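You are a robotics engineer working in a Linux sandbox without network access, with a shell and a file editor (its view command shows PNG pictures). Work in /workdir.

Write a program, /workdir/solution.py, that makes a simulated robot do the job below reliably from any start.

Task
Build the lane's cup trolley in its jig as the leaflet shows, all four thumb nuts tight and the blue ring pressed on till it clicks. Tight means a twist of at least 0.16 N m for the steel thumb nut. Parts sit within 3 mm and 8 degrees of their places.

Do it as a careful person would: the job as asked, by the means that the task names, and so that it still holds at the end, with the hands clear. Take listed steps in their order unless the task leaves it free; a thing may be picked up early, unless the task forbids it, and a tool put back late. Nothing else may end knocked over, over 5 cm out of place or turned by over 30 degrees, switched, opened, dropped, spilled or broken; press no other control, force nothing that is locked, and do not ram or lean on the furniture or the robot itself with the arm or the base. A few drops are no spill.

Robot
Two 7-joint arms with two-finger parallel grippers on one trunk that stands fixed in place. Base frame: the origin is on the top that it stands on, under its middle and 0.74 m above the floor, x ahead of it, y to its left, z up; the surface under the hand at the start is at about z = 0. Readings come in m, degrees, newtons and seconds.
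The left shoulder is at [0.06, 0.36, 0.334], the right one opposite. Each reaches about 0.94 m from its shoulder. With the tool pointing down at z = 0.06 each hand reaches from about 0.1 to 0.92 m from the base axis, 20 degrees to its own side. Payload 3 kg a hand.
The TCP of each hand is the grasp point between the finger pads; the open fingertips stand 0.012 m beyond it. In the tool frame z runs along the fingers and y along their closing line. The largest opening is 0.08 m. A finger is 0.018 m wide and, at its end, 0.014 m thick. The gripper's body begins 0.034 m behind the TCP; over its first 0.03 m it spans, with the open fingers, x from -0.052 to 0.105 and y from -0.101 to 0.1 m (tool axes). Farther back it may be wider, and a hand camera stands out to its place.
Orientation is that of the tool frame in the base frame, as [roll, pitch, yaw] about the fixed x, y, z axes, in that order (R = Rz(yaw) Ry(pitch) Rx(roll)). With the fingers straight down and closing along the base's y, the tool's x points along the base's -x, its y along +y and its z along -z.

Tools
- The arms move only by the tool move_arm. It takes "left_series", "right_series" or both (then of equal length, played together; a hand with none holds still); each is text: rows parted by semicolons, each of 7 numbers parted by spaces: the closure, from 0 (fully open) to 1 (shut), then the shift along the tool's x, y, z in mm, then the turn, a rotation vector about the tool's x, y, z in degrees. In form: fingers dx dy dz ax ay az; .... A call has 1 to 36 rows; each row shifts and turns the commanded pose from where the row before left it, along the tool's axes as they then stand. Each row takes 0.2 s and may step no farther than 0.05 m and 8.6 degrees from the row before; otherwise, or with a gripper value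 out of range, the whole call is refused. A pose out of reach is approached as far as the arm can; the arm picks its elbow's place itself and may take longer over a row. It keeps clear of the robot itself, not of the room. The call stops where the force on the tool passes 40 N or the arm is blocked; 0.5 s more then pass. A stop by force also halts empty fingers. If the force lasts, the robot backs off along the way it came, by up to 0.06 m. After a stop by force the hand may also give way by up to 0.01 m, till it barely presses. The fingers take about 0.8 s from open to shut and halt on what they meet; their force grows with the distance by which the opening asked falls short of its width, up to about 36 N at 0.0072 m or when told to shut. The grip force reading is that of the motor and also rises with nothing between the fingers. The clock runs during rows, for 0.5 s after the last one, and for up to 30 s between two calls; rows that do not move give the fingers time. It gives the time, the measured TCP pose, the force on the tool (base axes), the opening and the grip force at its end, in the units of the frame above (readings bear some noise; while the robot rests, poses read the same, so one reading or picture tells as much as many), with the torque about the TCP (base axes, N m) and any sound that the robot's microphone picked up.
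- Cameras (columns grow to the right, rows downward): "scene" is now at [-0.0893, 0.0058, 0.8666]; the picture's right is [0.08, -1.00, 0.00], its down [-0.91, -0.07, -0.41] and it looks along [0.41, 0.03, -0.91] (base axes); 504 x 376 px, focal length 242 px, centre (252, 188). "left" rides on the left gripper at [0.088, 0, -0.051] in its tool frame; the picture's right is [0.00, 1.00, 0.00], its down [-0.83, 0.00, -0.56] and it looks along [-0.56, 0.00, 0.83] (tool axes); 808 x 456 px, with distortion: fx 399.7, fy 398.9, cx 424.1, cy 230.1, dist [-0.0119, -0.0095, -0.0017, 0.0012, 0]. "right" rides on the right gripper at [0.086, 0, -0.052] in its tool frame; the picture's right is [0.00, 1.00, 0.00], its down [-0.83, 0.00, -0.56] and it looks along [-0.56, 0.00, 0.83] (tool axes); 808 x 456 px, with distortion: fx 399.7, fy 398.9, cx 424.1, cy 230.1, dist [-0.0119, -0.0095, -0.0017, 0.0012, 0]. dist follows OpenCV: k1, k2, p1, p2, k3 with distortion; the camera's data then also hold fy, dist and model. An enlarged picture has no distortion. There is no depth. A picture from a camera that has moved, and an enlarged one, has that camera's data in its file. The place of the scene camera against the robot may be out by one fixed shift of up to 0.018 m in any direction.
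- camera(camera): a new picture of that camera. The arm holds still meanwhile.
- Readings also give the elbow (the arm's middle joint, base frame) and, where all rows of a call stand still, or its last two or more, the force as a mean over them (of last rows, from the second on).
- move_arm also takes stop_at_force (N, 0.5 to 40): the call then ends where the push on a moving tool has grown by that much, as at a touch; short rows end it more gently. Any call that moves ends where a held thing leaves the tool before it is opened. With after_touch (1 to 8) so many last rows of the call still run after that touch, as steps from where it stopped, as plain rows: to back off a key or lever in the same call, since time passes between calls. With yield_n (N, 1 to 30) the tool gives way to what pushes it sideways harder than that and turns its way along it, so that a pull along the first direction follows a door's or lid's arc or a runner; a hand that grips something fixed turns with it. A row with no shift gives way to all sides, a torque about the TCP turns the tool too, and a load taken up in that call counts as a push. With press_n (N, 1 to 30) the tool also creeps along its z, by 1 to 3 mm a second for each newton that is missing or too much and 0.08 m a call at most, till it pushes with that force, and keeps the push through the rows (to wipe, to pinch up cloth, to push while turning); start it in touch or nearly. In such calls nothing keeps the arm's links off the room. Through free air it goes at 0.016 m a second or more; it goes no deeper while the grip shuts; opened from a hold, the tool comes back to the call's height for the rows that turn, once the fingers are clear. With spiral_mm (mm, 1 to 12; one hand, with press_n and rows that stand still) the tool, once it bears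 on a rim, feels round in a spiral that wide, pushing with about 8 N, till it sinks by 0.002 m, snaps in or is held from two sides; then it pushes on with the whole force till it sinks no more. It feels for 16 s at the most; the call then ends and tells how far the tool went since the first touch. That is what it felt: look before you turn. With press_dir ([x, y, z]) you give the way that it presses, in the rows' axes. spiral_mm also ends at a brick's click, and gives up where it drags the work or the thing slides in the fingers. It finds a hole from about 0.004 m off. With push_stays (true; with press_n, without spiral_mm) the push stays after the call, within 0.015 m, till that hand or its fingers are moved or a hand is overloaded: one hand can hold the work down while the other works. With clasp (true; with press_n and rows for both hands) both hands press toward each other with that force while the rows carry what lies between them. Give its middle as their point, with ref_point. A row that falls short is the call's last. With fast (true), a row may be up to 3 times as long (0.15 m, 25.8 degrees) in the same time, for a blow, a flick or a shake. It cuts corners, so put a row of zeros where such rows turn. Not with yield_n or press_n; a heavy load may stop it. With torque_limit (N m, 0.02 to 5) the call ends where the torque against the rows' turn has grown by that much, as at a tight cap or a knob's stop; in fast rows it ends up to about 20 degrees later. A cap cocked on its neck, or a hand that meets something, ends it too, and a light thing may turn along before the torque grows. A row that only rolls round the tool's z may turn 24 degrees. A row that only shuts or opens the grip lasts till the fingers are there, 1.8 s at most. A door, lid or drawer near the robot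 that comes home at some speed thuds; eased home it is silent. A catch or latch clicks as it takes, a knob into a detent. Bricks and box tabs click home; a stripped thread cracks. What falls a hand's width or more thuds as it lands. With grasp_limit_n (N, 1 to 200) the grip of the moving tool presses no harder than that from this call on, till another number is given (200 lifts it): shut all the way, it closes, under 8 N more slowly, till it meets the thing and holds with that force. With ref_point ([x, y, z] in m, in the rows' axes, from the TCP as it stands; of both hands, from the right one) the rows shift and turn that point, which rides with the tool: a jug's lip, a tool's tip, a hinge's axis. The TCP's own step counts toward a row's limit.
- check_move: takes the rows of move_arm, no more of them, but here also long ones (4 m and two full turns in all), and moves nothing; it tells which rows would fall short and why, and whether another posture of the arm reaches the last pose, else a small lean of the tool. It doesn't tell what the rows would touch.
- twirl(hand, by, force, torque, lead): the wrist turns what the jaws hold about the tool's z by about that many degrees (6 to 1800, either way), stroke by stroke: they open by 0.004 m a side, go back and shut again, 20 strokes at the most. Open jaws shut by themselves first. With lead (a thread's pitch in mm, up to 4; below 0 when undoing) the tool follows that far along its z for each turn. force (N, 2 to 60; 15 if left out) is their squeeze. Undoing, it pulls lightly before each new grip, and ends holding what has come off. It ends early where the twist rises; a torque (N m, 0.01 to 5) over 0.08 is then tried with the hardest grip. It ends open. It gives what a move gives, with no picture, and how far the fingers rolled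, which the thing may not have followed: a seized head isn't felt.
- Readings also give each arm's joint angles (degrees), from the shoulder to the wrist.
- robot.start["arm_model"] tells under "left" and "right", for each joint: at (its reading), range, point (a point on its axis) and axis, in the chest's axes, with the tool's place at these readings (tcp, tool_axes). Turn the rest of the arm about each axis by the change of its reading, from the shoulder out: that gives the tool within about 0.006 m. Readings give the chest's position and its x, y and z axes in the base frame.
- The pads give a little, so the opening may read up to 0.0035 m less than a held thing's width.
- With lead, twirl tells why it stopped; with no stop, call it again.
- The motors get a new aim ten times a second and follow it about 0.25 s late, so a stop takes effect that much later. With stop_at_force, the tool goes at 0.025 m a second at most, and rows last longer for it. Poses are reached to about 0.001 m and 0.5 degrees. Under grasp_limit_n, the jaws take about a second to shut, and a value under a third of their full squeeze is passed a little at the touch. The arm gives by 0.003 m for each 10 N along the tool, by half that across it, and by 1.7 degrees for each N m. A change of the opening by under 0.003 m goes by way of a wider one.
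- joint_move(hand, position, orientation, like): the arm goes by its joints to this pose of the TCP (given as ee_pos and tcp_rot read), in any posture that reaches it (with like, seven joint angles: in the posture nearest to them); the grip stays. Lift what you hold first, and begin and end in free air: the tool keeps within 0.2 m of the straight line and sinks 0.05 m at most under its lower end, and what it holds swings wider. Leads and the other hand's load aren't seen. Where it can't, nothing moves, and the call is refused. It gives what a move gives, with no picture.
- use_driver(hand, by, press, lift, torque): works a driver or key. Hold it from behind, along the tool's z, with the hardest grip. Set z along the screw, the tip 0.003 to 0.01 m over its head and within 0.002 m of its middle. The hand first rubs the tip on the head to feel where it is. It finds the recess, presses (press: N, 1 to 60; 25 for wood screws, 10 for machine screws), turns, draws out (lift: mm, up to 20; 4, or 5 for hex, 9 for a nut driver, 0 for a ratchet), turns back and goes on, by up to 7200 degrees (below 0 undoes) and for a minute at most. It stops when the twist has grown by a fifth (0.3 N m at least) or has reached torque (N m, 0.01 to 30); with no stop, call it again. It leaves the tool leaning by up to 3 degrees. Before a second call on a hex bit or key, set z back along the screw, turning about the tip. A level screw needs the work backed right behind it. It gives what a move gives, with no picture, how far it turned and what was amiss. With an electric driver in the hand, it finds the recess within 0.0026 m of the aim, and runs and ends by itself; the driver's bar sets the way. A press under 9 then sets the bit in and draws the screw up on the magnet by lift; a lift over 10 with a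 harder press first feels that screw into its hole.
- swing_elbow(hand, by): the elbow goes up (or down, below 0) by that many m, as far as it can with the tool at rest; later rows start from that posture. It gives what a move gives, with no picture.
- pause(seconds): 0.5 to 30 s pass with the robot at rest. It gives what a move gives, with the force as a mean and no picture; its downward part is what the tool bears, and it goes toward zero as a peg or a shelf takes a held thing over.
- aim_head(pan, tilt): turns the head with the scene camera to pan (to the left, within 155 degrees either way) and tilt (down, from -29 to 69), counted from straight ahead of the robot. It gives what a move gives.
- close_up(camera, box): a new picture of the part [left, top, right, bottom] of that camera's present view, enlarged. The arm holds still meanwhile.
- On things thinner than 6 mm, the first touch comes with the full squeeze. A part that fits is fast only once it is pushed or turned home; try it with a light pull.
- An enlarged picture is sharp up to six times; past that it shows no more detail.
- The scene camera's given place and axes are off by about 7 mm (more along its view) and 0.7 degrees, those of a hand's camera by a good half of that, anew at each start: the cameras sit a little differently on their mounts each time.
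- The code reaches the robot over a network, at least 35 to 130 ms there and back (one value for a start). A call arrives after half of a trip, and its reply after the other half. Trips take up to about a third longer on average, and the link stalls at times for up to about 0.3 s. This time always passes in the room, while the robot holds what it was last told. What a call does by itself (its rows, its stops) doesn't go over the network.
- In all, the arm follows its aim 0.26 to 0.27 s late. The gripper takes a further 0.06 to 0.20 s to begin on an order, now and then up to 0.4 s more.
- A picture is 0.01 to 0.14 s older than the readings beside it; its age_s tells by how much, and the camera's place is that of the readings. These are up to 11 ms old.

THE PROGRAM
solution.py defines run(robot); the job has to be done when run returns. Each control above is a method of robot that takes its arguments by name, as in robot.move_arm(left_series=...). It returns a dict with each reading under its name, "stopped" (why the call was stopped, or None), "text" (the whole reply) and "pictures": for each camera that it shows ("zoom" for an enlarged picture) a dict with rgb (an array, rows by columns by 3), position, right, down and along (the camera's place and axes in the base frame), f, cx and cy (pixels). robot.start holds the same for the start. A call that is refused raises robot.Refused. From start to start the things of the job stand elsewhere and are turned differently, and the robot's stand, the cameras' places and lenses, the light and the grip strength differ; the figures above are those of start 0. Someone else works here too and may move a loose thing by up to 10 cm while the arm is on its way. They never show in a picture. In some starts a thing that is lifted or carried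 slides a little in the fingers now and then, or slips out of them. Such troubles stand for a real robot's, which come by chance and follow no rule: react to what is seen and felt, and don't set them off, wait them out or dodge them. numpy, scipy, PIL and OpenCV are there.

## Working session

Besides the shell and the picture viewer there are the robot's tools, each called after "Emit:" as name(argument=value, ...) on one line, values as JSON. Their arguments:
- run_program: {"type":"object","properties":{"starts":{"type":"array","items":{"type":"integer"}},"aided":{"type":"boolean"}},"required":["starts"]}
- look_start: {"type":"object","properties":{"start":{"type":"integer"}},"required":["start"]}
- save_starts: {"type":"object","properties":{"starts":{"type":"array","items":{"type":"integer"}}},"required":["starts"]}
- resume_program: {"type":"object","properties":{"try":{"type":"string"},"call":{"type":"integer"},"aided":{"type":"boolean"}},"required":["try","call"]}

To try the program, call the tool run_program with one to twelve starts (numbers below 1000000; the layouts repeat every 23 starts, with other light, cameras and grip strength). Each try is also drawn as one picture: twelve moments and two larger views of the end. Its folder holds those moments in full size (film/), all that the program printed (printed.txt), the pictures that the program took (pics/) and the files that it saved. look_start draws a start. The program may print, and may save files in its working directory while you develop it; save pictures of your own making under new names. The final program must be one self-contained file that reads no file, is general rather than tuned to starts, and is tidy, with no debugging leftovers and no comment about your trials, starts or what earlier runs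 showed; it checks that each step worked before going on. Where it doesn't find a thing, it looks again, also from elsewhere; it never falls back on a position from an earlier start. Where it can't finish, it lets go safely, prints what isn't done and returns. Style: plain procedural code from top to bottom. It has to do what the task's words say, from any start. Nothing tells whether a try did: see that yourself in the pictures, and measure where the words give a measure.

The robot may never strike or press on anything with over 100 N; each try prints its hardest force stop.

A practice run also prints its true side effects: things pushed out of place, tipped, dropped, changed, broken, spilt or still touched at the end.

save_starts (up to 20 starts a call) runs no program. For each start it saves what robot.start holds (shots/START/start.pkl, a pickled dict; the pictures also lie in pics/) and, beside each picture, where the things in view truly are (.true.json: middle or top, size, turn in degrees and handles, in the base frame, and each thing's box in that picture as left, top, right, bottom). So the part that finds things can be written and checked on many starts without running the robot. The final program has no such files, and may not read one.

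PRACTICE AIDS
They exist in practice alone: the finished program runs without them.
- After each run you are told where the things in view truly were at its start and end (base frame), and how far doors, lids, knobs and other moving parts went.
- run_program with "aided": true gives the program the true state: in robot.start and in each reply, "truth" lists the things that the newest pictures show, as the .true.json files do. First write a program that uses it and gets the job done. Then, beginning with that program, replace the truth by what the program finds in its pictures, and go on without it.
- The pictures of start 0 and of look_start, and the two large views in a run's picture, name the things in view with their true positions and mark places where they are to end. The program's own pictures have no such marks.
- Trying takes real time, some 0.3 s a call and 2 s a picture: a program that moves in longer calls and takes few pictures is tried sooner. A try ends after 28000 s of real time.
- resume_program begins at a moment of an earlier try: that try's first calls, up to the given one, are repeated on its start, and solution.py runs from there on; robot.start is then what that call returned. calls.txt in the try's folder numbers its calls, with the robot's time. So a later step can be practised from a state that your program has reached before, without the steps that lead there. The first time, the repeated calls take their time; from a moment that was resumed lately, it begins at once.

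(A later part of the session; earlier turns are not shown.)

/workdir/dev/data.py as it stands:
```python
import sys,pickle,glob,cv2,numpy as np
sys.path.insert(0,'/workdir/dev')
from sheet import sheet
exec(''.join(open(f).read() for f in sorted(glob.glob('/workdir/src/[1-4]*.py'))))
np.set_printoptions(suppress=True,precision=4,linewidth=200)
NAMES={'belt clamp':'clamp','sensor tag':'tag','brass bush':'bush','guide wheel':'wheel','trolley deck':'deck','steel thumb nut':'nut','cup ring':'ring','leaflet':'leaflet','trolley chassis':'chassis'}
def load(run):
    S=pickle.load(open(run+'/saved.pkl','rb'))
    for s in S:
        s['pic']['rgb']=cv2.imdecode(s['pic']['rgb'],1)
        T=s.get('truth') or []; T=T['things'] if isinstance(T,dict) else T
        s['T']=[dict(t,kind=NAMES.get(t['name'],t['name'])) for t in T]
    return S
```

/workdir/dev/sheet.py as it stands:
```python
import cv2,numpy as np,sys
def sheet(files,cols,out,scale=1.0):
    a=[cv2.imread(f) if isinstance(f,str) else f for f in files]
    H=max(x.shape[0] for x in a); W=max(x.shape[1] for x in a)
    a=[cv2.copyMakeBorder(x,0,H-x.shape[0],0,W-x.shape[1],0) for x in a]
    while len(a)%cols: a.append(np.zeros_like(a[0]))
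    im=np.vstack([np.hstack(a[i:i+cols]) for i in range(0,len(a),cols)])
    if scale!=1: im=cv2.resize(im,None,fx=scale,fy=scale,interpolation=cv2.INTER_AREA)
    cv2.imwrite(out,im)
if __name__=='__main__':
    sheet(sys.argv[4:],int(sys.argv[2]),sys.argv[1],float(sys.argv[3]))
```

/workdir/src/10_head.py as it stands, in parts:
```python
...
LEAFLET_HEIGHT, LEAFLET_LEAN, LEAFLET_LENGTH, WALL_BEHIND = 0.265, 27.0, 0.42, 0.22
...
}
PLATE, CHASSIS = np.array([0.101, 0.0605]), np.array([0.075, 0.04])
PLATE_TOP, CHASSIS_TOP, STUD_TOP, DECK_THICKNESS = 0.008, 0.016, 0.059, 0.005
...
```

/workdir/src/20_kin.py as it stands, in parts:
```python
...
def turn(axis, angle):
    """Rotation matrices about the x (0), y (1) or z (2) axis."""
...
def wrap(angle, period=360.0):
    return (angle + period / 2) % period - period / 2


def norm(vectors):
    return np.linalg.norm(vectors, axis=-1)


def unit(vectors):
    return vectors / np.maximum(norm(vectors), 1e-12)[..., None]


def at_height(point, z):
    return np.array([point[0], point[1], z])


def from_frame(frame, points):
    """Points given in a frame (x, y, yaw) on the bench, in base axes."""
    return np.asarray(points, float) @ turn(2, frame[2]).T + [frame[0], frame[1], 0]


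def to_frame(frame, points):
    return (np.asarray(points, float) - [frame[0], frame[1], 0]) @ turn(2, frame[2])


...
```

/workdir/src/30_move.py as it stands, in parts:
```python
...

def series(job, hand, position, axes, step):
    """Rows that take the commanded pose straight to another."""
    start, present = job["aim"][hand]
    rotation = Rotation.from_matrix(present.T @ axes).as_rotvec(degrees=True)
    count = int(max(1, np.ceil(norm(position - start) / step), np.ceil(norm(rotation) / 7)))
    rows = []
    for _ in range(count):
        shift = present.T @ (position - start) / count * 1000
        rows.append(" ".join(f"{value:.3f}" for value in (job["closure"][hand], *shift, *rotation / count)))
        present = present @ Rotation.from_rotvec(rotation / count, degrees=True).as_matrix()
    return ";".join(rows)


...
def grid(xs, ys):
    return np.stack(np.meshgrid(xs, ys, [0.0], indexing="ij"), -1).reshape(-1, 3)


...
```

View /tmp/v.png

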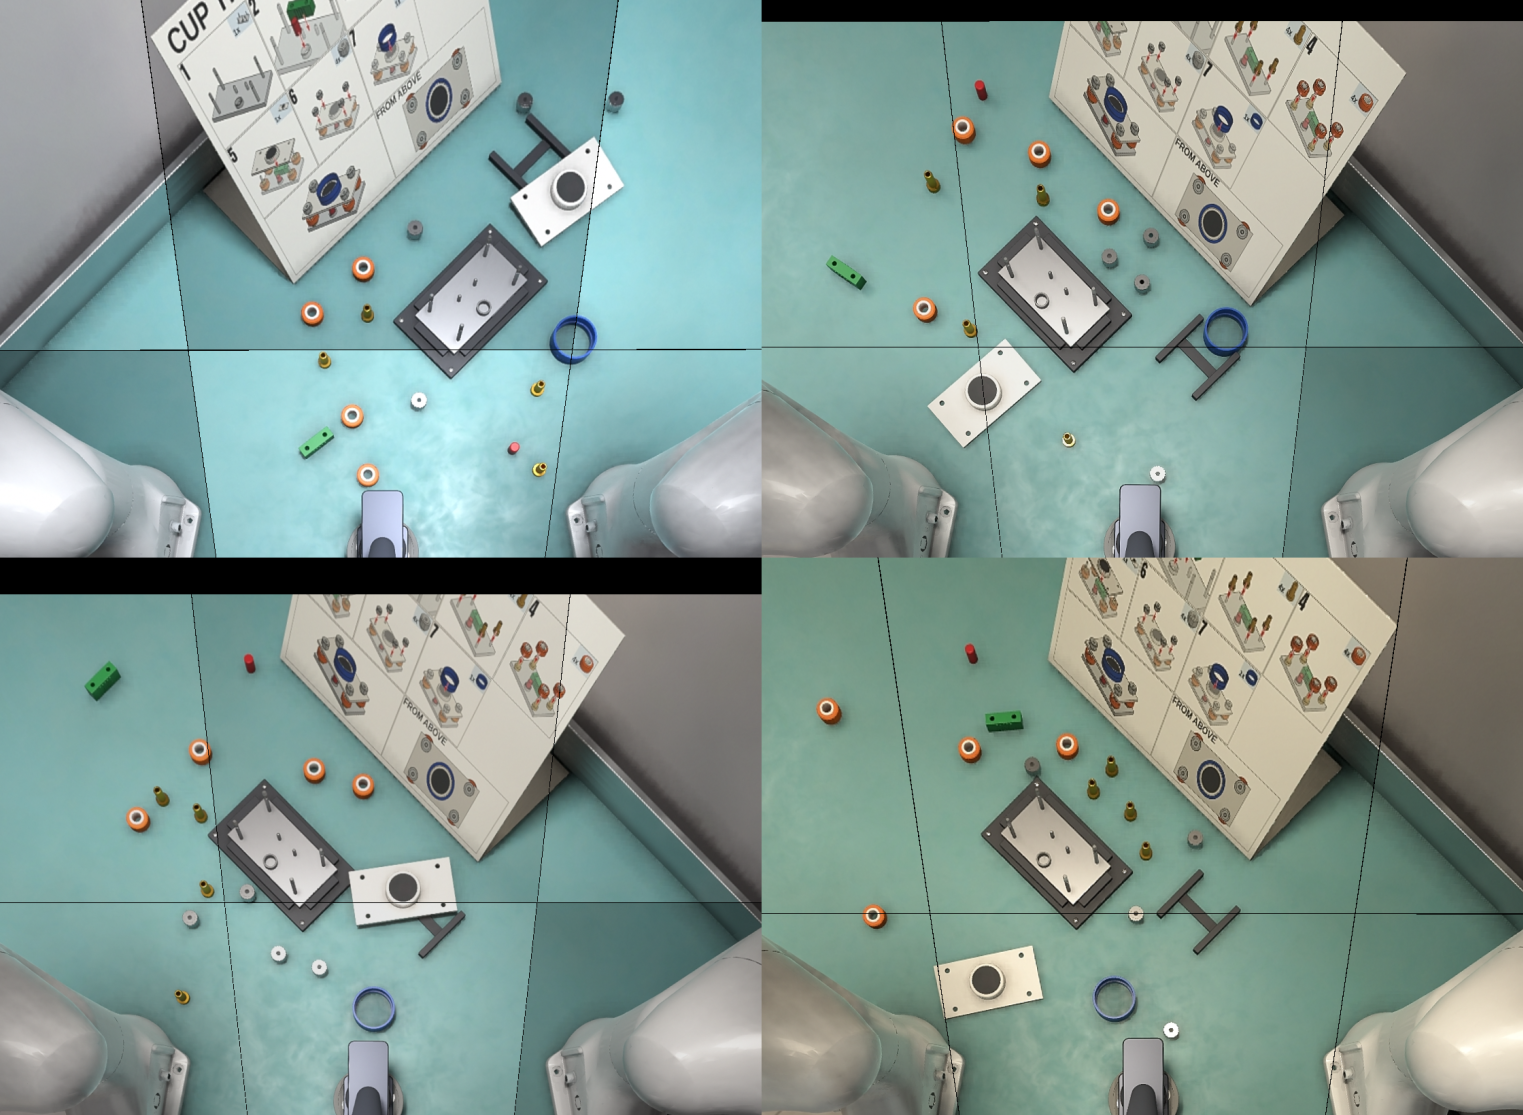

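```bash
cd /workdir && cat /tmp/t2.py | head -60; cat >> src/40_see.py <<'E'
def balanced(rgb):
    """The picture with its colours scaled so that the bench has a set colour."""
    rgb = rgb.astype(np.float32) / 255
    hue, saturation, value = np.moveaxis(cv2.cvtColor(cv2.blur(rgb, (5, 5))[::4, ::4].copy(), cv2.COLOR_RGB2HSV), -1, 0)
    bench = rgb[::4, ::4][(np.abs(hue - 170) < 35) & (saturation > 0.15) & (value > 0.15)]
    if len(bench) < 200:
        return rgb
    tint = np.median(bench / bench.sum(1, keepdims=True), 0)
    return (rgb * BENCH / tint / np.percentile(bench.sum(1), 70)).astype(np.float32)
E
sed -i 's/^PLATE, CHASSIS = /BENCH = np.array([0.42, 0.62, 0.61])\nPLATE, CHASSIS = /' src/10_head.py
cat > /tmp/s.py <<'E'
exec(open('/workdir/dev/data.py').read())
import json,matplotlib; matplotlib.use('Agg'); import matplotlib.pyplot as plt
items=[]
for run in sorted(glob.glob('runs/020_*'))+['runs/015_start0']:
    for s in load(run): items.append((s['cam'],s['pic']['rgb'],s['T']))
for f in glob.glob('shots/*/pics/000_*.true.json'):
    T=[dict(t,kind=NAMES[t['name']]) for t in json.load(open(f))['things']]
    if 'scene' not in f: items.append(('hand',cv2.imread(f.replace('.true.json','.png'))[...,::-1],T))
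fig,ax=plt.subplots(1,2,figsize=(15,7))
col=dict(clamp='g',tag='r',bush='y',wheel='orange',nut='k',ring='b',deck='m',leaflet='pink')
rng=np.random.default_rng(0); tints=[]
for cam,rgb,T in items:
    b=cv2.GaussianBlur(balanced(rgb),(0,0),0.8); hsv=cv2.cvtColor(b,cv2.COLOR_RGB2HSV)
    for t in T:
        if 'box' not in t or t['kind'] not in col: continue
        l,tp,r,bt=t['box']; w,h=r-l,bt-tp
        if min(w,h)<12: continue
        x=rng.uniform(l+.2*w,r-.2*w,14).astype(int).clip(0,rgb.shape[1]-1); y=rng.uniform(tp+.2*h,bt-.2*h,14).astype(int).clip(0,rgb.shape[0]-1)
        ax[int(cam=='scene')].plot((hsv[y,x,0]+30)%360-30,hsv[y,x,1],'.',c=col[t['kind']],ms=2)
    x=rng.integers(0,rgb.shape[1],25); y=rng.integers(0,rgb.shape[0],25)
    ax[int(cam=='scene')].plot((hsv[y,x,0]+30)%360-30,hsv[y,x,1],'.',c='c',ms=1.5)
for a in ax: a.grid(); a.set_xticks(range(-30,331,30)); a.set_yticks(np.arange(0,1.01,.1))
plt.tight_layout(); plt.savefig('/tmp/v.png',dpi=90)
E
python3 /tmp/s.py
```

```text
import sys;sys.path.insert(0,'dev')
from geo import *
np.set_printoptions(suppress=True,linewidth=200,precision=2)
D=pickle.load(open('runs/005_start0/jigviews.pkl','rb'))
x=np.load('/tmp/x.npy')
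def rect(L,W,z,n=30):
    s=np.linspace(-.9,.9,n); P=[];N=[]
    for sg in (1,-1):
        P+= [np.c_[s*L/2,np.full(n,sg*W/2),np.full(n,z)],np.c_[np.full(n,sg*L/2),s*W/2,np.full(n,z)]]
        N+= [np.tile([0,sg,0],(n,1)),np.tile([sg,0,0],(n,1))]
    return np.vstack(P),np.vstack(N).astype(float)
def model(c,yaw,dims,cam):
    R=Rot.from_euler('z',yaw).as_matrix()
    P,N=rect(dims[0],dims[1],0.008);P2,N2=rect(.15,.08,dims[2])
    P=np.vstack([P,P2])@R.T+[c[0],c[1],0]; N=np.vstack([N,N2])@R.T
    near=((cam-P)*N).sum(1)>0
    return P,N,near
obs=[]
dims=[.202,.121,.016]
for d in D:
    pic=d['zoom']; fix=(x[:6] if d['h']=='left' else x[6:12]).copy()
    for w in (6,4,3,2):
        P,N,near=model(x[12:14],x[14],dims,camof(pic)[0]); uv=project(pic,P,fix)
        T=np.cross(N,[0,0,1]); tt=project(pic,P+T*1e-4,fix)-uv; tt/=np.linalg.norm(tt,axis=1)[:,None]
        n=np.c_[-tt[:,1],tt[:,0]]; n*=np.sign(((project(pic,P+N*1e-4,fix)-uv)*n).sum(1))[:,None]
        q,s=edges(pic,uv,n,w,np.r_[np.ones(120),-np.ones(120)][:,None]); ok=(s>4); ok[:120]&=~near[:120]
        f0=fix.copy()
        sol=least_squares(lambda f:np.r_[((project(pic,P,f)-q)*n).sum(1)[ok],(f-f0)*10],fix,loss='soft_l1',f_scale=.3,x_scale=1e-3); fix=sol.x
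    ok&=np.abs(((project(pic,P,fix)-q)*n).sum(1))<1
    obs.append((q,n,ok))
    print(d['h'],fix*1000,np.median(np.abs(sol.fun)).round(2),ok.sum())
def fit(extra):
    def res(y,sep=False):
        r=[]
        for d,(q,n,ok) in zip(D,obs):
            k=0 if d['h']=='left' else 1
            pic=dict(d['zoom']); fix=y[6*k:6*k+6]
            pic['f']=pic['f']*(1+y[18+k])
            P,N,near=model(y[12:14],y[14],y[15:18],camof(pic)[0])
            if k: P=(P-[.368,.127,0])@Rot.from_rotvec(y[23:26]).as_matrix().T+[.368,.127,0]+y[20:23]
            P=(P-[.368,.127,0])@Rot.from_rotvec([y[26],y[27],0]).as_matrix().T+[.368,.127,0]
            r.append((((project(pic,P,fix)-q)*n).sum(1))[ok])
        if sep: return r
        w=np.full(10,1e5); w[extra]=10
        return np.r_[np.concatenate(r),y[18:]*w,(y[14]+np.radians(135))*1e4]
    y=least_squares(res,np.r_[x[:15],dims,np.zeros(10)],loss='soft_l1',f_scale=.5,x_scale=1e-3).x
    print(extra,y*1000,np.array([np.median(np.abs(r)) for r in res(y,True)]))

from sheet import sheet
ims=[]
def circ(c,r): 
    a=np.linspace(0,2*np.pi,40); return np.c_[c[0]+r*np.cos(a),c[1]+r*np.sin(a),np.full(40,c[2])]
for i in (8,10,0):
    d=D[i]; pic=d['zoom']; q,n,ok=obs[i]
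    y=np.array([0.18,6.47,-4.2,-4.22,4.49,-3.67] if d['h']=='left' else [4.48,4.52,4.88,2.45,-7.27,1.])/1000
    c=np.array([.3673,.1275]); yaw=np.radians(-135)
    P,N,near=model(c,yaw,[.202,.121,.016],camof(pic)[0])
    fix=least_squares(lambda f:np.r_[((project(pic,P,f)-q)*n).sum(1)[ok],(f-y)*100],y,loss='soft_l1',f_scale=.3,x_scale=1e-3).x
    K=2
    im=cv2.resize(pic['rgb'][:,:,::-1],None,fx=K,fy=K,interpolation=cv2.INTER_CUBIC)Traceback (most recent call last):
  File "/tmp/s.py", line 2, in <module>
    import json,matplotlib; matplotlib.use('Agg'); import matplotlib.pyplot as plt
    ^^^^^^^^^^^^^^^^^^^^^^
ModuleNotFoundError: No module named 'matplotlib'
```

View /tmp/v.png

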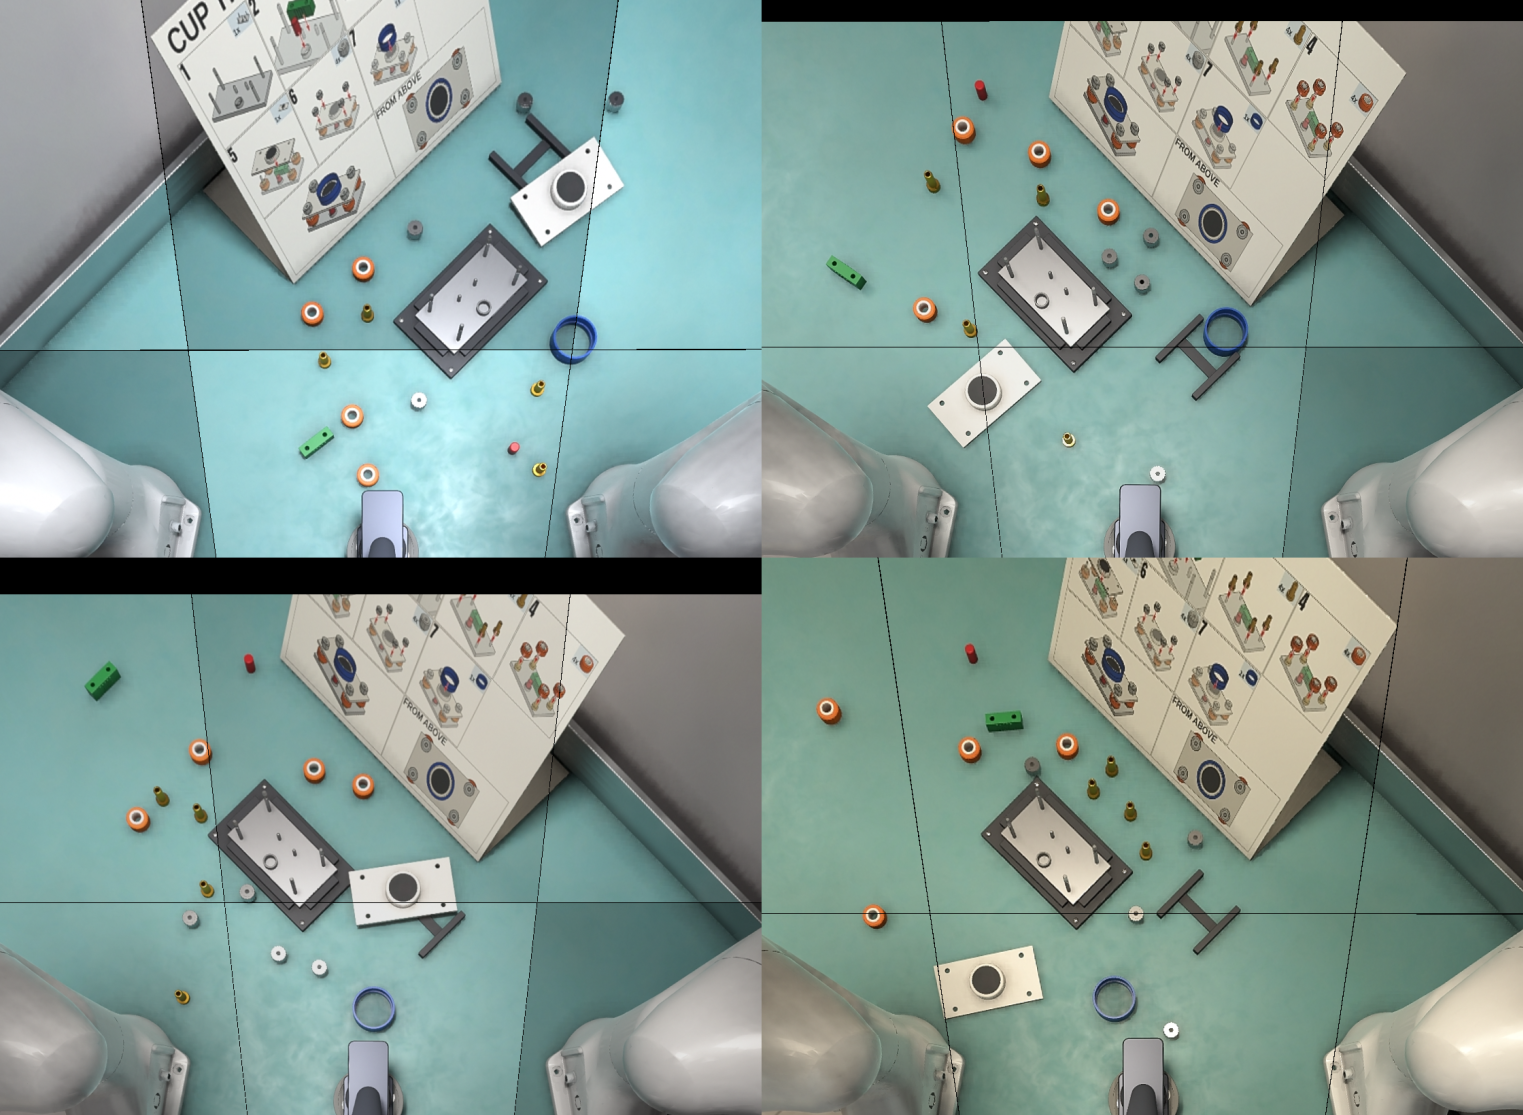

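```bash
cd /workdir && python3 - <<'E'
s=open('/tmp/s.py').read()
s=s.replace("import json,matplotlib; matplotlib.use('Agg'); import matplotlib.pyplot as plt","import json")
s=s.replace("fig,ax=plt.subplots(1,2,figsize=(15,7))","""IM=[np.full((400,720,3),255,np.uint8) for _ in range(2)]
for im in IM:
    for h in range(-30,331,30): cv2.line(im,((h+30)*2,0),((h+30)*2,400),(220,220,220)); cv2.putText(im,str(h),((h+30)*2,12),0,.4,0)
    for q in range(10): cv2.line(im,(0,400-q*40),(720,400-q*40),(220,220,220)); cv2.putText(im,str(q/10),(690,400-q*40),0,.4,0)
def plot(k,h,s,c):
    for a,b in zip(h,s): cv2.circle(IM[k],(int((a+30)*2),int(399-b*400)),1,c,-1)""")
s=s.replace("col=dict(clamp='g',tag='r',bush='y',wheel='orange',nut='k',ring='b',deck='m',leaflet='pink')","col=dict(clamp=(0,160,0),tag=(0,0,255),bush=(0,200,200),wheel=(0,120,255),nut=(0,0,0),ring=(255,0,0),deck=(255,0,255))")
s=s.replace("ax[int(cam=='scene')].plot((hsv[y,x,0]+30)%360-30,hsv[y,x,1],'.',c=col[t['kind']],ms=2)","plot(int(cam=='scene'),(hsv[y,x,0]+30)%360-30,hsv[y,x,1],col[t['kind']])")
s=s.replace("ax[int(cam=='scene')].plot((hsv[y,x,0]+30)%360-30,hsv[y,x,1],'.',c='c',ms=1.5)","plot(int(cam=='scene'),(hsv[y,x,0]+30)%360-30,hsv[y,x,1],(220,220,0))")
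s=s[:s.index('for a in ax')]+"cv2.imwrite('/tmp/v.png',np.hstack(IM))\n"
open('/tmp/s.py','w').write(s)
E
python3 /tmp/s.py
```

```text
<string>:474: RuntimeWarning: invalid value encountered in divide
Traceback (most recent call last):
  File "/tmp/s.py", line 26, in <module>
    plot(int(cam=='scene'),(hsv[y,x,0]+30)%360-30,hsv[y,x,1],(220,220,0))
    ~~~~^^^^^^^^^^^^^^^^^^^^^^^^^^^^^^^^^^^^^^^^^^^^^^^^^^^^^^^^^^^^^^^^^
  File "/tmp/s.py", line 14, in plot
    for a,b in zip(h,s): cv2.circle(IM[k],(int((a+30)*2),int(399-b*400)),1,c,-1)
                                           ~~~^^^^^^^^^^
ValueError: cannot convert float NaN to integer
```

View /tmp/v.png

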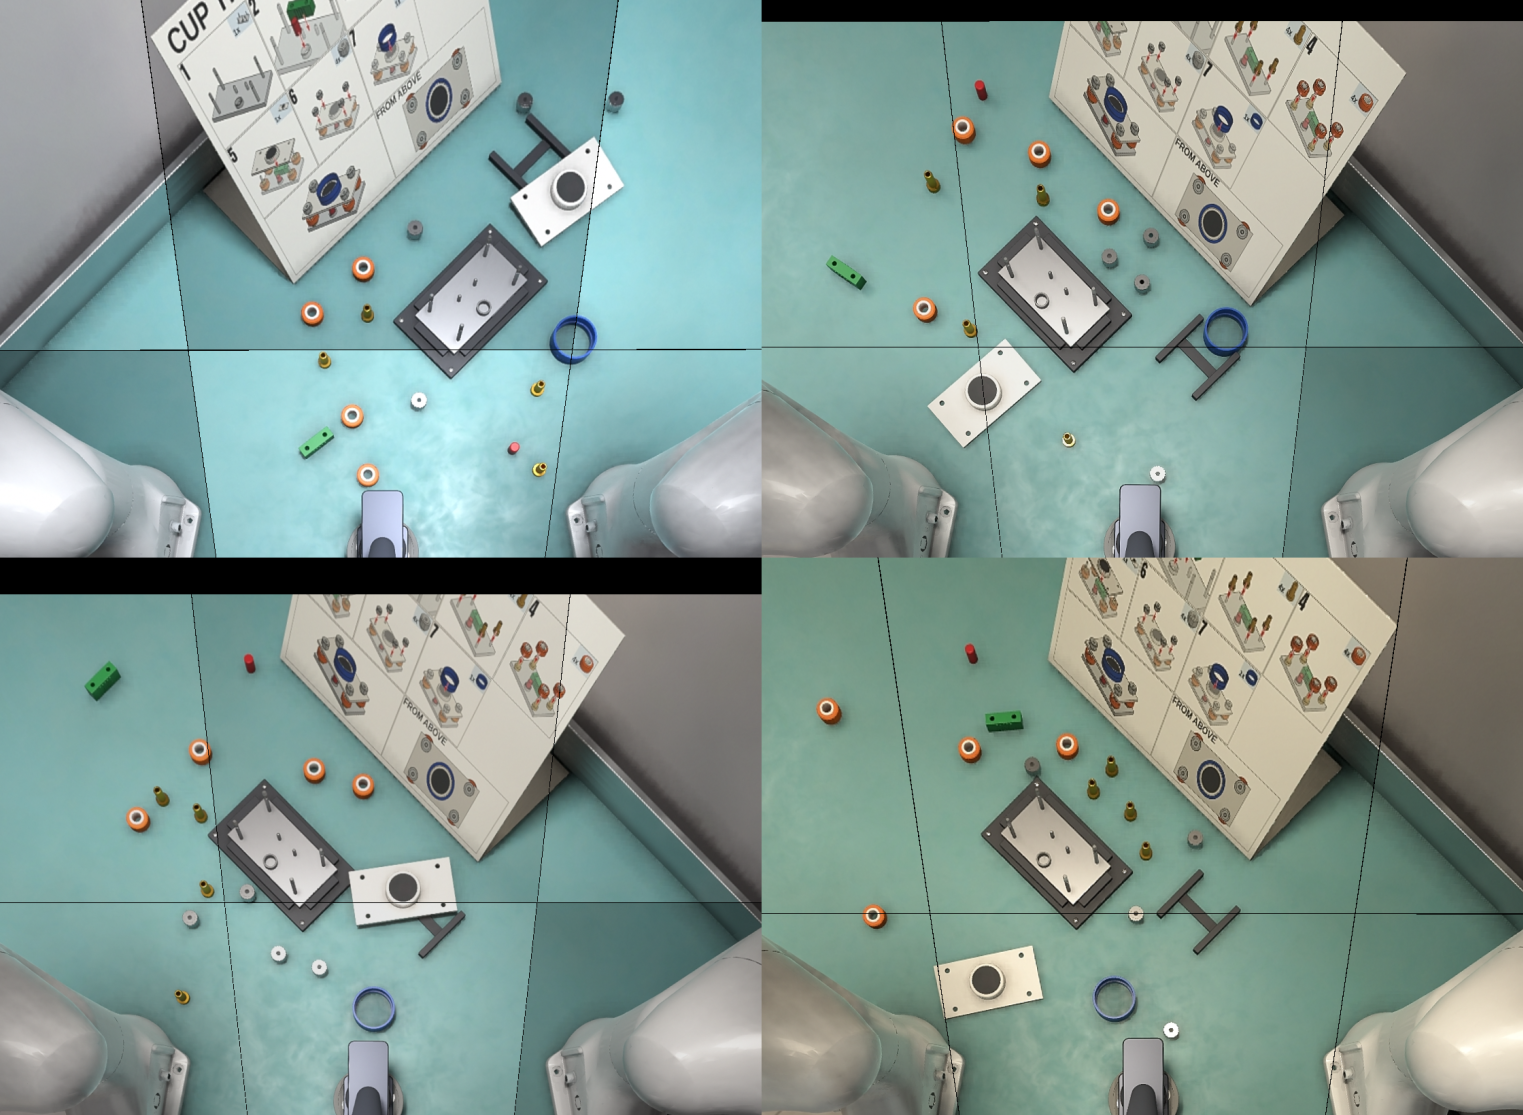

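```bash
cd /workdir && rm /tmp/v.png; python3 - <<'E'
s=open('src/40_see.py').read()
s=s.replace('''    hue, saturation, value = np.moveaxis(cv2.cvtColor(cv2.blur(rgb, (5, 5))[::4, ::4].copy(), cv2.COLOR_RGB2HSV), -1, 0)
    bench = rgb[::4, ::4][(''','''    coarse = cv2.blur(rgb, (5, 5))[::4, ::4].copy()
    hue, saturation, value = np.moveaxis(cv2.cvtColor(coarse, cv2.COLOR_RGB2HSV), -1, 0)
    bench = coarse[(''')
open('src/40_see.py','w').write(s)
E
python3 /tmp/s.py; ls /tmp/v.png
```

```text
/tmp/v.png
```

View /tmp/v.png

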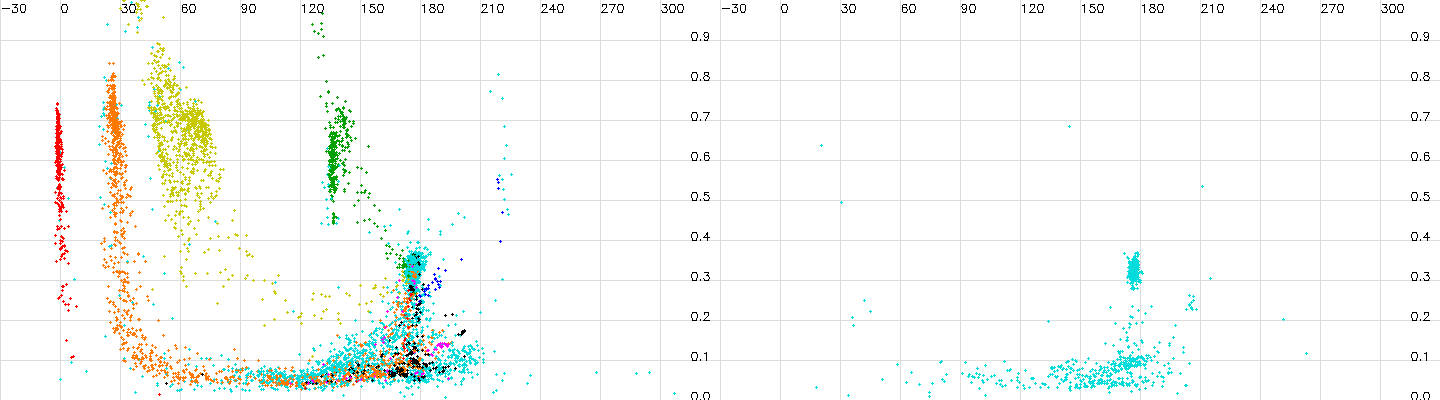

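```bash
cd /workdir && python3 - <<'E'
s=open('src/10_head.py').read()
s=s.replace("BENCH = np.array([0.42, 0.62, 0.61])\n","")
s=s.replace("PLATE, CHASSIS = ",'''BENCH = np.array([0.45, 0.62, 0.61])
HUES = {"tag": (-15, 10), "wheel": (11, 32), "bush": (33, 95), "clamp": (105, 156), "ring": (203, 245)}
DECK_DISC, DECK_HOLE = 0.021, 0.004
PLATE, CHASSIS = ''')
open('src/10_head.py','w').write(s)
E
cat > src/40_see.py <<'E'
# ---------------------------------------------------------------- pictures

def balanced(rgb):
    """A picture with its colours scaled so that the bench has a set colour."""
    rgb = rgb.astype(np.float32) / 255
    coarse = cv2.blur(rgb, (5, 5))[::4, ::4].copy()
    hue, saturation, value = np.moveaxis(cv2.cvtColor(coarse, cv2.COLOR_RGB2HSV), -1, 0)
    bench = coarse[(np.abs(hue - 170) < 35) & (saturation > 0.15) & (value > 0.15)]
    if len(bench) < 200:
        return rgb
    tint = np.median(bench / bench.sum(1, keepdims=True), 0)
    return (rgb * BENCH / tint / np.percentile(bench.sum(1), 70)).astype(np.float32)


def view_of(picture, rgb):
    """A balanced picture with its camera, and its pixels sorted by colour."""
    u, _, v = np.linalg.svd(np.array([picture["right"], picture["down"], picture["along"]]).T)
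    smooth = cv2.GaussianBlur(rgb, (0, 0), 0.9)
    hue, saturation, value = np.moveaxis(cv2.cvtColor(smooth, cv2.COLOR_RGB2HSV), -1, 0)
    hue = wrap(hue - 150) + 150
    colours = {kind: (hue > low) & (hue < high) & (saturation > 0.33) & (value > 0.06)
               for kind, (low, high) in HUES.items()}
    coloured = np.any(list(colours.values()), 0)
    teal = (np.minimum(smooth[..., 1], smooth[..., 2]) - smooth[..., 0]) / np.maximum(value, 0.05)
    bench = (np.clip((teal - 0.09) / 0.1, 0, 1) * ~coloured).astype(np.float32)
    return dict(rgb=smooth, value=value.copy(), colours=colours, bench=bench, grey=(1 - bench) * ~coloured,
                place=np.array(picture["position"], float), axes=u @ v, f=picture["f"],
                centre=np.array([picture["cx"], picture["cy"]]))


def remounted(view, fix):
    """The view with its camera shifted and turned in its own axes."""
    return dict(view, place=view["place"] + view["axes"] @ fix[:3],
                axes=view["axes"] @ Rotation.from_rotvec(fix[3:]).as_matrix())


def stitched(tiles):
    """One view from enlarged pictures that a camera took without moving."""
    f = tiles[0]["f"]
    corners = np.array([[-tile["cx"] * f / tile["f"], -tile["cy"] * f / tile["f"]] for tile in tiles])
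    size = (corners.max(0) - corners.min(0)).astype(int) + tiles[0]["rgb"].shape[1::-1]
    canvas = np.zeros((size[1], size[0], 3), np.float32)
    for tile, corner in zip(tiles, corners - corners.min(0)):
        shift = np.c_[np.eye(2) * f / tile["f"], corner]
        cv2.warpAffine(balanced(tile["rgb"]), shift, tuple(size.tolist()), canvas, borderMode=cv2.BORDER_TRANSPARENT)
    return view_of(dict(tiles[0], cx=-corners[:, 0].min(), cy=-corners[:, 1].min()), canvas)


def project(view, points):
    seen = (points - view["place"]) @ view["axes"]
    return view["centre"] + view["f"] * seen[..., :2] / np.maximum(seen[..., 2:], 1e-3)


def on_level(view, pixels, z):
    """Where the rays through pixels meet a level plane."""
    slopes = (np.asarray(pixels, float) - view["centre"]) / view["f"]
    rays = slopes @ view["axes"][:, :2].T + view["axes"][:, 2]
    return view["place"] + rays * (z - view["place"][2]) / np.minimum(rays[..., 2:], -1e-6)


def in_picture(view, pixels, margin=1):
    return ((pixels >= margin) & (pixels <= np.array(view["value"].shape[::-1]) - 1 - margin)).all(-1)


def sample(image, pixels):
    """The image's values at an array of pixels, two levels deep; 0 outside."""
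    return cv2.remap(image, pixels.astype(np.float32), None, cv2.INTER_LINEAR)


def from_above(view, middle, half, cell, z):
    """A level grid about a point, and the view's bench, grey and value layers over it."""
    steps = np.arange(-round(half / cell), round(half / cell) + 1) * cell
    points = grid(steps, steps).reshape(len(steps), len(steps), 3) + at_height(middle, z)
    pixels = project(view, points)
    return (points, *(sample(view[layer], pixels) for layer in ("bench", "grey", "value")))


def mean_over(layer, cell, radius, inside):
    """The layer's mean over a shape, given as a test on x and y, centred on each cell."""
    steps = np.arange(-round(radius / cell), round(radius / cell) + 1) * cell
    kernel = inside(*np.meshgrid(steps, steps, indexing="ij")).astype(np.float32)
    return cv2.filter2D(layer.astype(np.float32), -1, kernel / kernel.sum(), borderType=cv2.BORDER_CONSTANT)


def ring_mean(layer, cell, inner, outer, heading=0, spread=181):
    return mean_over(layer, cell, outer, lambda x, y: (np.hypot(x, y) >= inner) & (np.hypot(x, y) <= outer)
                     & (np.abs(wrap(np.degrees(np.arctan2(y, x)) - heading)) < spread))


def beyond_box(x, y, yaw, half):
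    """How far points lie outside a turned rectangle."""
    cos, sin = np.cos(np.radians(yaw)), np.sin(np.radians(yaw))
    return np.maximum(np.abs(x * cos + y * sin) - half[0], np.abs(y * cos - x * sin) - half[1])


def peaks(score, least, size):
    found = np.argwhere((score > least) & (score == ndimage.maximum_filter(score, size)))
    return sorted(map(tuple, found), key=lambda cell: -score[cell])


def circle(radius, z, count=24):
    angles = np.linspace(0, 2 * np.pi, count, endpoint=False)
    return np.c_[radius * np.cos(angles), radius * np.sin(angles), np.full(count, z)]


# ---------------------------------------------------------------- the jig and the leaflet

def find_jig(view, middle, half, cell, yaws):
    """The best match for a dark frame with bench around it and the chassis in it: score and frame."""
    points, bench, grey, value = from_above(view, middle, half, cell, PLATE_TOP)
    dark = grey * np.clip((0.55 - value) / 0.15, 0, 1)
    best = (-np.inf, None)
    for yaw in yaws:
        score = (mean_over(dark, cell, 0.14, lambda x, y: np.abs(beyond_box(x, y, yaw, PLATE) + 0.007) < 0.006)
                 + mean_over(bench, cell, 0.14, lambda x, y: np.abs(beyond_box(x, y, yaw, PLATE) - 0.007) < 0.006)
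                 - mean_over(bench, cell, 0.14, lambda x, y: beyond_box(x, y, yaw, CHASSIS) < 0))
        at = np.unravel_index(score.argmax(), score.shape)
        best = max(best, (score[at], (*points[at][:2], yaw)), key=lambda match: match[0])
    return best


def find_leaflet(view, jig):
    """The frame at the middle of the leaflet's foot, which runs along one side of the jig; or None."""
    along, out = np.arange(-0.4, 0.4, 0.002), np.arange(0.07, 0.4, 0.002)
    best = (0.5, None)
    for yaw in jig[2] + np.arange(-8, 9, 2.0)[:, None] + [0, 180]:
        for frame in ((jig[0], jig[1], heading) for heading in yaw):
            pixels = project(view, from_frame(frame, grid(along, out)).reshape(len(along), len(out), 3))
            bench, paper = sample(view["bench"], pixels), sample(view["grey"] * (view["value"] > 0.4), pixels)
            step = np.minimum(np.roll(bench, 3, 1), np.roll(paper, -2, 1))[:, 3:-3]
            step = ndimage.uniform_filter(step, (round(LEAFLET_LENGTH / 0.002), 3), mode="constant")
            i, j = np.unravel_index(step.argmax(), step.shape)
            if step[i, j] > best[0]:
                best = step[i, j], (*from_frame(frame, [along[i], out[j + 3], 0])[:2], wrap(frame[2]))
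    return best[1]


def on_leaflet(job, view, point):
    """Whether the camera sees the leaflet where it would see this point."""
    camera, point = to_frame(job["leaflet"], [view["place"], point])
    normal = turn(0, -LEAFLET_LEAN) @ [0, 1, 0]
    share = -(camera @ normal) / ((point - camera) @ normal)
    hit = camera + share * (point - camera)
    return 0 < share < 1.05 and abs(hit[0]) < LEAFLET_LENGTH / 2 + 0.005 and hit[2] < LEAFLET_HEIGHT + 0.01


def box_edges(half, z, count=30):
    """Points on a level rectangle, with their outward normals."""
    shares = np.linspace(-0.92, 0.92, count)
    points = np.vstack([grid(shares, [1]), grid(shares, [-1]), grid([1], shares), grid([-1], shares)])
    return points * [*half, 0] + [0, 0, z], np.repeat([[0, 1, 0], [0, -1, 0], [1, 0, 0], [-1, 0, 0]], count, 0)


def find_edges(view, points, normals, signs, reach):
    """The sharpest edge across each point: its pixel, the direction across it, and whether it is plain to see.

    A sign says that the outside is the brighter (1), the darker (-1) or either (0).
    """
    pixels = project(view, points)
    across = unit(project(view, points + 1e-4 * np.cross(normals, [0, 0, 1])) - pixels)[:, ::-1] * [-1, 1]
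    across *= np.sign(((project(view, points + 1e-4 * normals) - pixels) * across).sum(1))[:, None]
    steps = np.arange(-reach - 0.5, reach + 0.6, 0.5)
    strips = pixels[:, None] + steps[:, None] * across[:, None]
    slope = np.gradient(sample(view["rgb"], strips), axis=1)
    slope = np.where(signs[:, None] == 0, norm(slope) / np.sqrt(3), slope[..., 1] * signs[:, None])
    rows, top = np.arange(len(points)), slope[:, 1:-1].argmax(1) + 1
    before, peak, after = (slope[rows, top + k] for k in (-1, 0, 1))
    offsets = steps[top] + 0.5 * np.clip(0.5 * (before - after) / np.minimum(before - 2 * peak + after, -1e-9), -1, 1)
    return pixels + offsets[:, None] * across, across, (peak > 0.006) & in_picture(view, strips, 3).all(1)


def fit_edges(views, guess, place, prior, reaches):
    """Fits a model's numbers to the edges in some views; gives them and the share of the edges that agree.

    place(numbers, view) gives the view as it is to be read, and the model's points, normals, signs and visibility.
    """
    def misses(numbers):
        placed = (place(numbers, view) for view in views)
        return np.concatenate([((project(view, points) - pixels) * across).sum(1)[plain]
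                               for (view, points, *_), (pixels, across, plain) in zip(placed, edges)])

    numbers = np.array(guess, float)
    for reach in reaches:
        edges, expected = [], 0
        for view in views:
            view, points, normals, signs, visible = place(numbers, view)
            pixels, across, plain = find_edges(view, points, normals, signs, reach)
            edges.append((pixels, across, plain & visible))
            expected += (visible & in_picture(view, project(view, points), 6)).sum()
        numbers = least_squares(lambda x: np.r_[misses(x), (x - guess) * prior], numbers, x_scale=1e-3,
                                loss="cauchy", f_scale=max(0.4, reach / 6), max_nfev=20).x
    return numbers, (np.abs(misses(numbers)) < 0.8).sum() / max(expected, 40)


def place_jig(numbers, view):
    """The plate's and the chassis's edges for a camera fix, the plate's frame and the chassis's."""
    view = remounted(view, numbers[:6])
    plate, chassis = ((x, y, np.degrees(yaw)) for x, y, yaw in (numbers[6:9], numbers[6:9] + numbers[9:12]))
    (rim, normals), top = box_edges(PLATE, PLATE_TOP), box_edges(CHASSIS, CHASSIS_TOP)[0]
    points = np.vstack([from_frame(plate, rim), from_frame(chassis, top)])
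    normals, signs = np.tile(normals @ turn(2, plate[2]).T, (2, 1)), np.repeat([1, -1], len(rim))
    return view, points, normals, signs, (signs < 0) | (((view["place"] - points) * normals).sum(1) < 0)


def fit_jig(views, jig):
    """A hand camera's fix and the chassis's frame from views of the jig, or None."""
    matches = [find_jig(view, jig, 0.18, 0.002, jig[2] + np.arange(-4, 5, 2.0)) for view in views]
    views = [(view, frame) for view, (score, frame) in zip(views, matches) if score > 1.1]
    if len(views) < 3:
        return None
    shifts = np.vstack([np.c_[-view["axes"][:2], np.eye(2)] for view, _ in views] + [0.05 * np.eye(3, 5)])
    start = np.linalg.lstsq(shifts, np.r_[np.ravel([frame[:2] for _, frame in views]), 0, 0, 0], rcond=None)[0]
    guess = np.r_[start[:3], 0, 0, 0, start[3:], np.radians(np.mean([frame[2] for _, frame in views])), 0, 0, 0]
    prior = np.r_[[30] * 3, [60] * 3, [1] * 3, [300, 300, 30]]
    numbers, share = fit_edges([view for view, _ in views], guess, place_jig, prior, (9, 6, 4, 2, 2))
    x, y, yaw = numbers[6:9] + numbers[9:12]
    return (numbers[:6], (x, y, np.degrees(yaw)), share) if share > 0.35 else None


E
cat > /tmp/j.py <<'E'
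exec(open('/workdir/dev/data.py').read())
import time
CAL={}
for run in sorted(glob.glob('runs/020_*')):
    S=load(run); t=time.time()
    v=stitched([s['pic'] for s in S if s['tag']=='tile'])
    sc,jig=find_jig(v,(0.4,0),0.5,0.004,np.arange(0,180,3.)); t1=time.time()
    L=find_leaflet(v,jig); t2=time.time()
    jig=(jig[0],jig[1],L[2]+wrap(jig[2]-L[2],180))
    views=[view_of(s['pic'],balanced(s['pic']['rgb'])) for s in S if s['tag']=='jig']
    fix,J,share=fit_jig(views,jig)
    TL=[t for s in S for t in s['T'] if t['kind']=='leaflet'][0]
    print(run,round(sc,2),np.array(jig),'leaf',to_frame(jig,[*L[:2],0]),L[2],'true',to_frame(J,TL['centre'])-[0,.0965,0],'\n  ',fix*1000,np.array(J),round(share,2),[round(x,1) for x in (t1-t,t2-t1,time.time()-t2)])
    CAL[run]=fix,J,jig,L
pickle.dump(CAL,open('/tmp/cal.pkl','wb'))
import json,collections
C=collections.Counter()
for f in glob.glob('shots/*/pics/000_*.true.json'):
    for t in json.load(open(f))['things']:
        if (t['tilt'] or t['foot_top_z'][0]) and NAMES[t['name']] not in('chassis','leaflet'): C[(NAMES[t['name']],t['tilt'],t['foot_top_z'][0],f.split('/')[1])]+=1
print(sorted(C))
E
python3 /tmp/j.py
```

```text
runs/020_start1 1.9 [  0.356  -0.132 -45.   ] leaf [0.062 0.204 0.   ] -45.0 true [0.0493 0.1967 0.133 ] 
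   [  5.7385  -0.2475  -5.3659  -0.613  -11.0086  -0.9091] [  0.3681  -0.1278 -44.9237] 0.73 [1.4, 0.3, 4.1]
runs/020_start15 1.93 [   0.368    0.128 -135.   ] leaf [-0.004  0.198  0.   ] -135.0 true [0.0006 0.1922 0.133 ] 
   [ 1.0904  4.9052 -5.4477 -9.3195 -4.3868 -9.1783] [   0.3676    0.1269 -134.8041] 0.76 [1.5, 0.3, 3.4]
runs/020_start3 1.72 [   0.364    0.144 -132.   ] leaf [0.0061 0.2021 0.    ] -136.0 true [0.0002 0.2018 0.133 ] 
   [ -2.8809  -2.1809 -10.3581 -10.1977  -7.9596  -4.3177] [   0.3677    0.1276 -134.8751] 0.72 [1.4, 0.3, 3.9]
runs/020_start4 1.83 [   0.364    0.124 -135.   ] leaf [-0.008  0.196  0.   ] -135.0 true [0.0003 0.1931 0.133 ] 
   [-0.7214 -2.505  -8.754  -9.0551  1.2007 -4.1419] [   0.3674    0.1279 -134.9995] 0.78 [2.0, 0.4, 3.5]
[('deck', 0, 0.01, '0'), ('deck', 0, 0.01, '12'), ('deck', 0, 0.01, '14'), ('deck', 0, 0.01, '18'), ('deck', 0, 0.01, '19'), ('deck', 0, 0.01, '5'), ('deck', 0, 0.01, '6'), ('deck', 0, 0.01, '9'), ('deck', 1, 0.008, '3'), ('deck', 4, 0.0, '16'), ('deck', 5, 0.0, '8'), ('deck', 6, 0.0, '21'), ('deck', 7, 0.0, '1'), ('deck', 7, 0.0, '10'), ('deck', 7, 0.0, '11'), ('deck', 8, 0.0, '25'), ('deck', 8, 0.0, '7'), ('deck', 9, 0.0, '17'), ('deck', 9, 0.0, '22')]
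```

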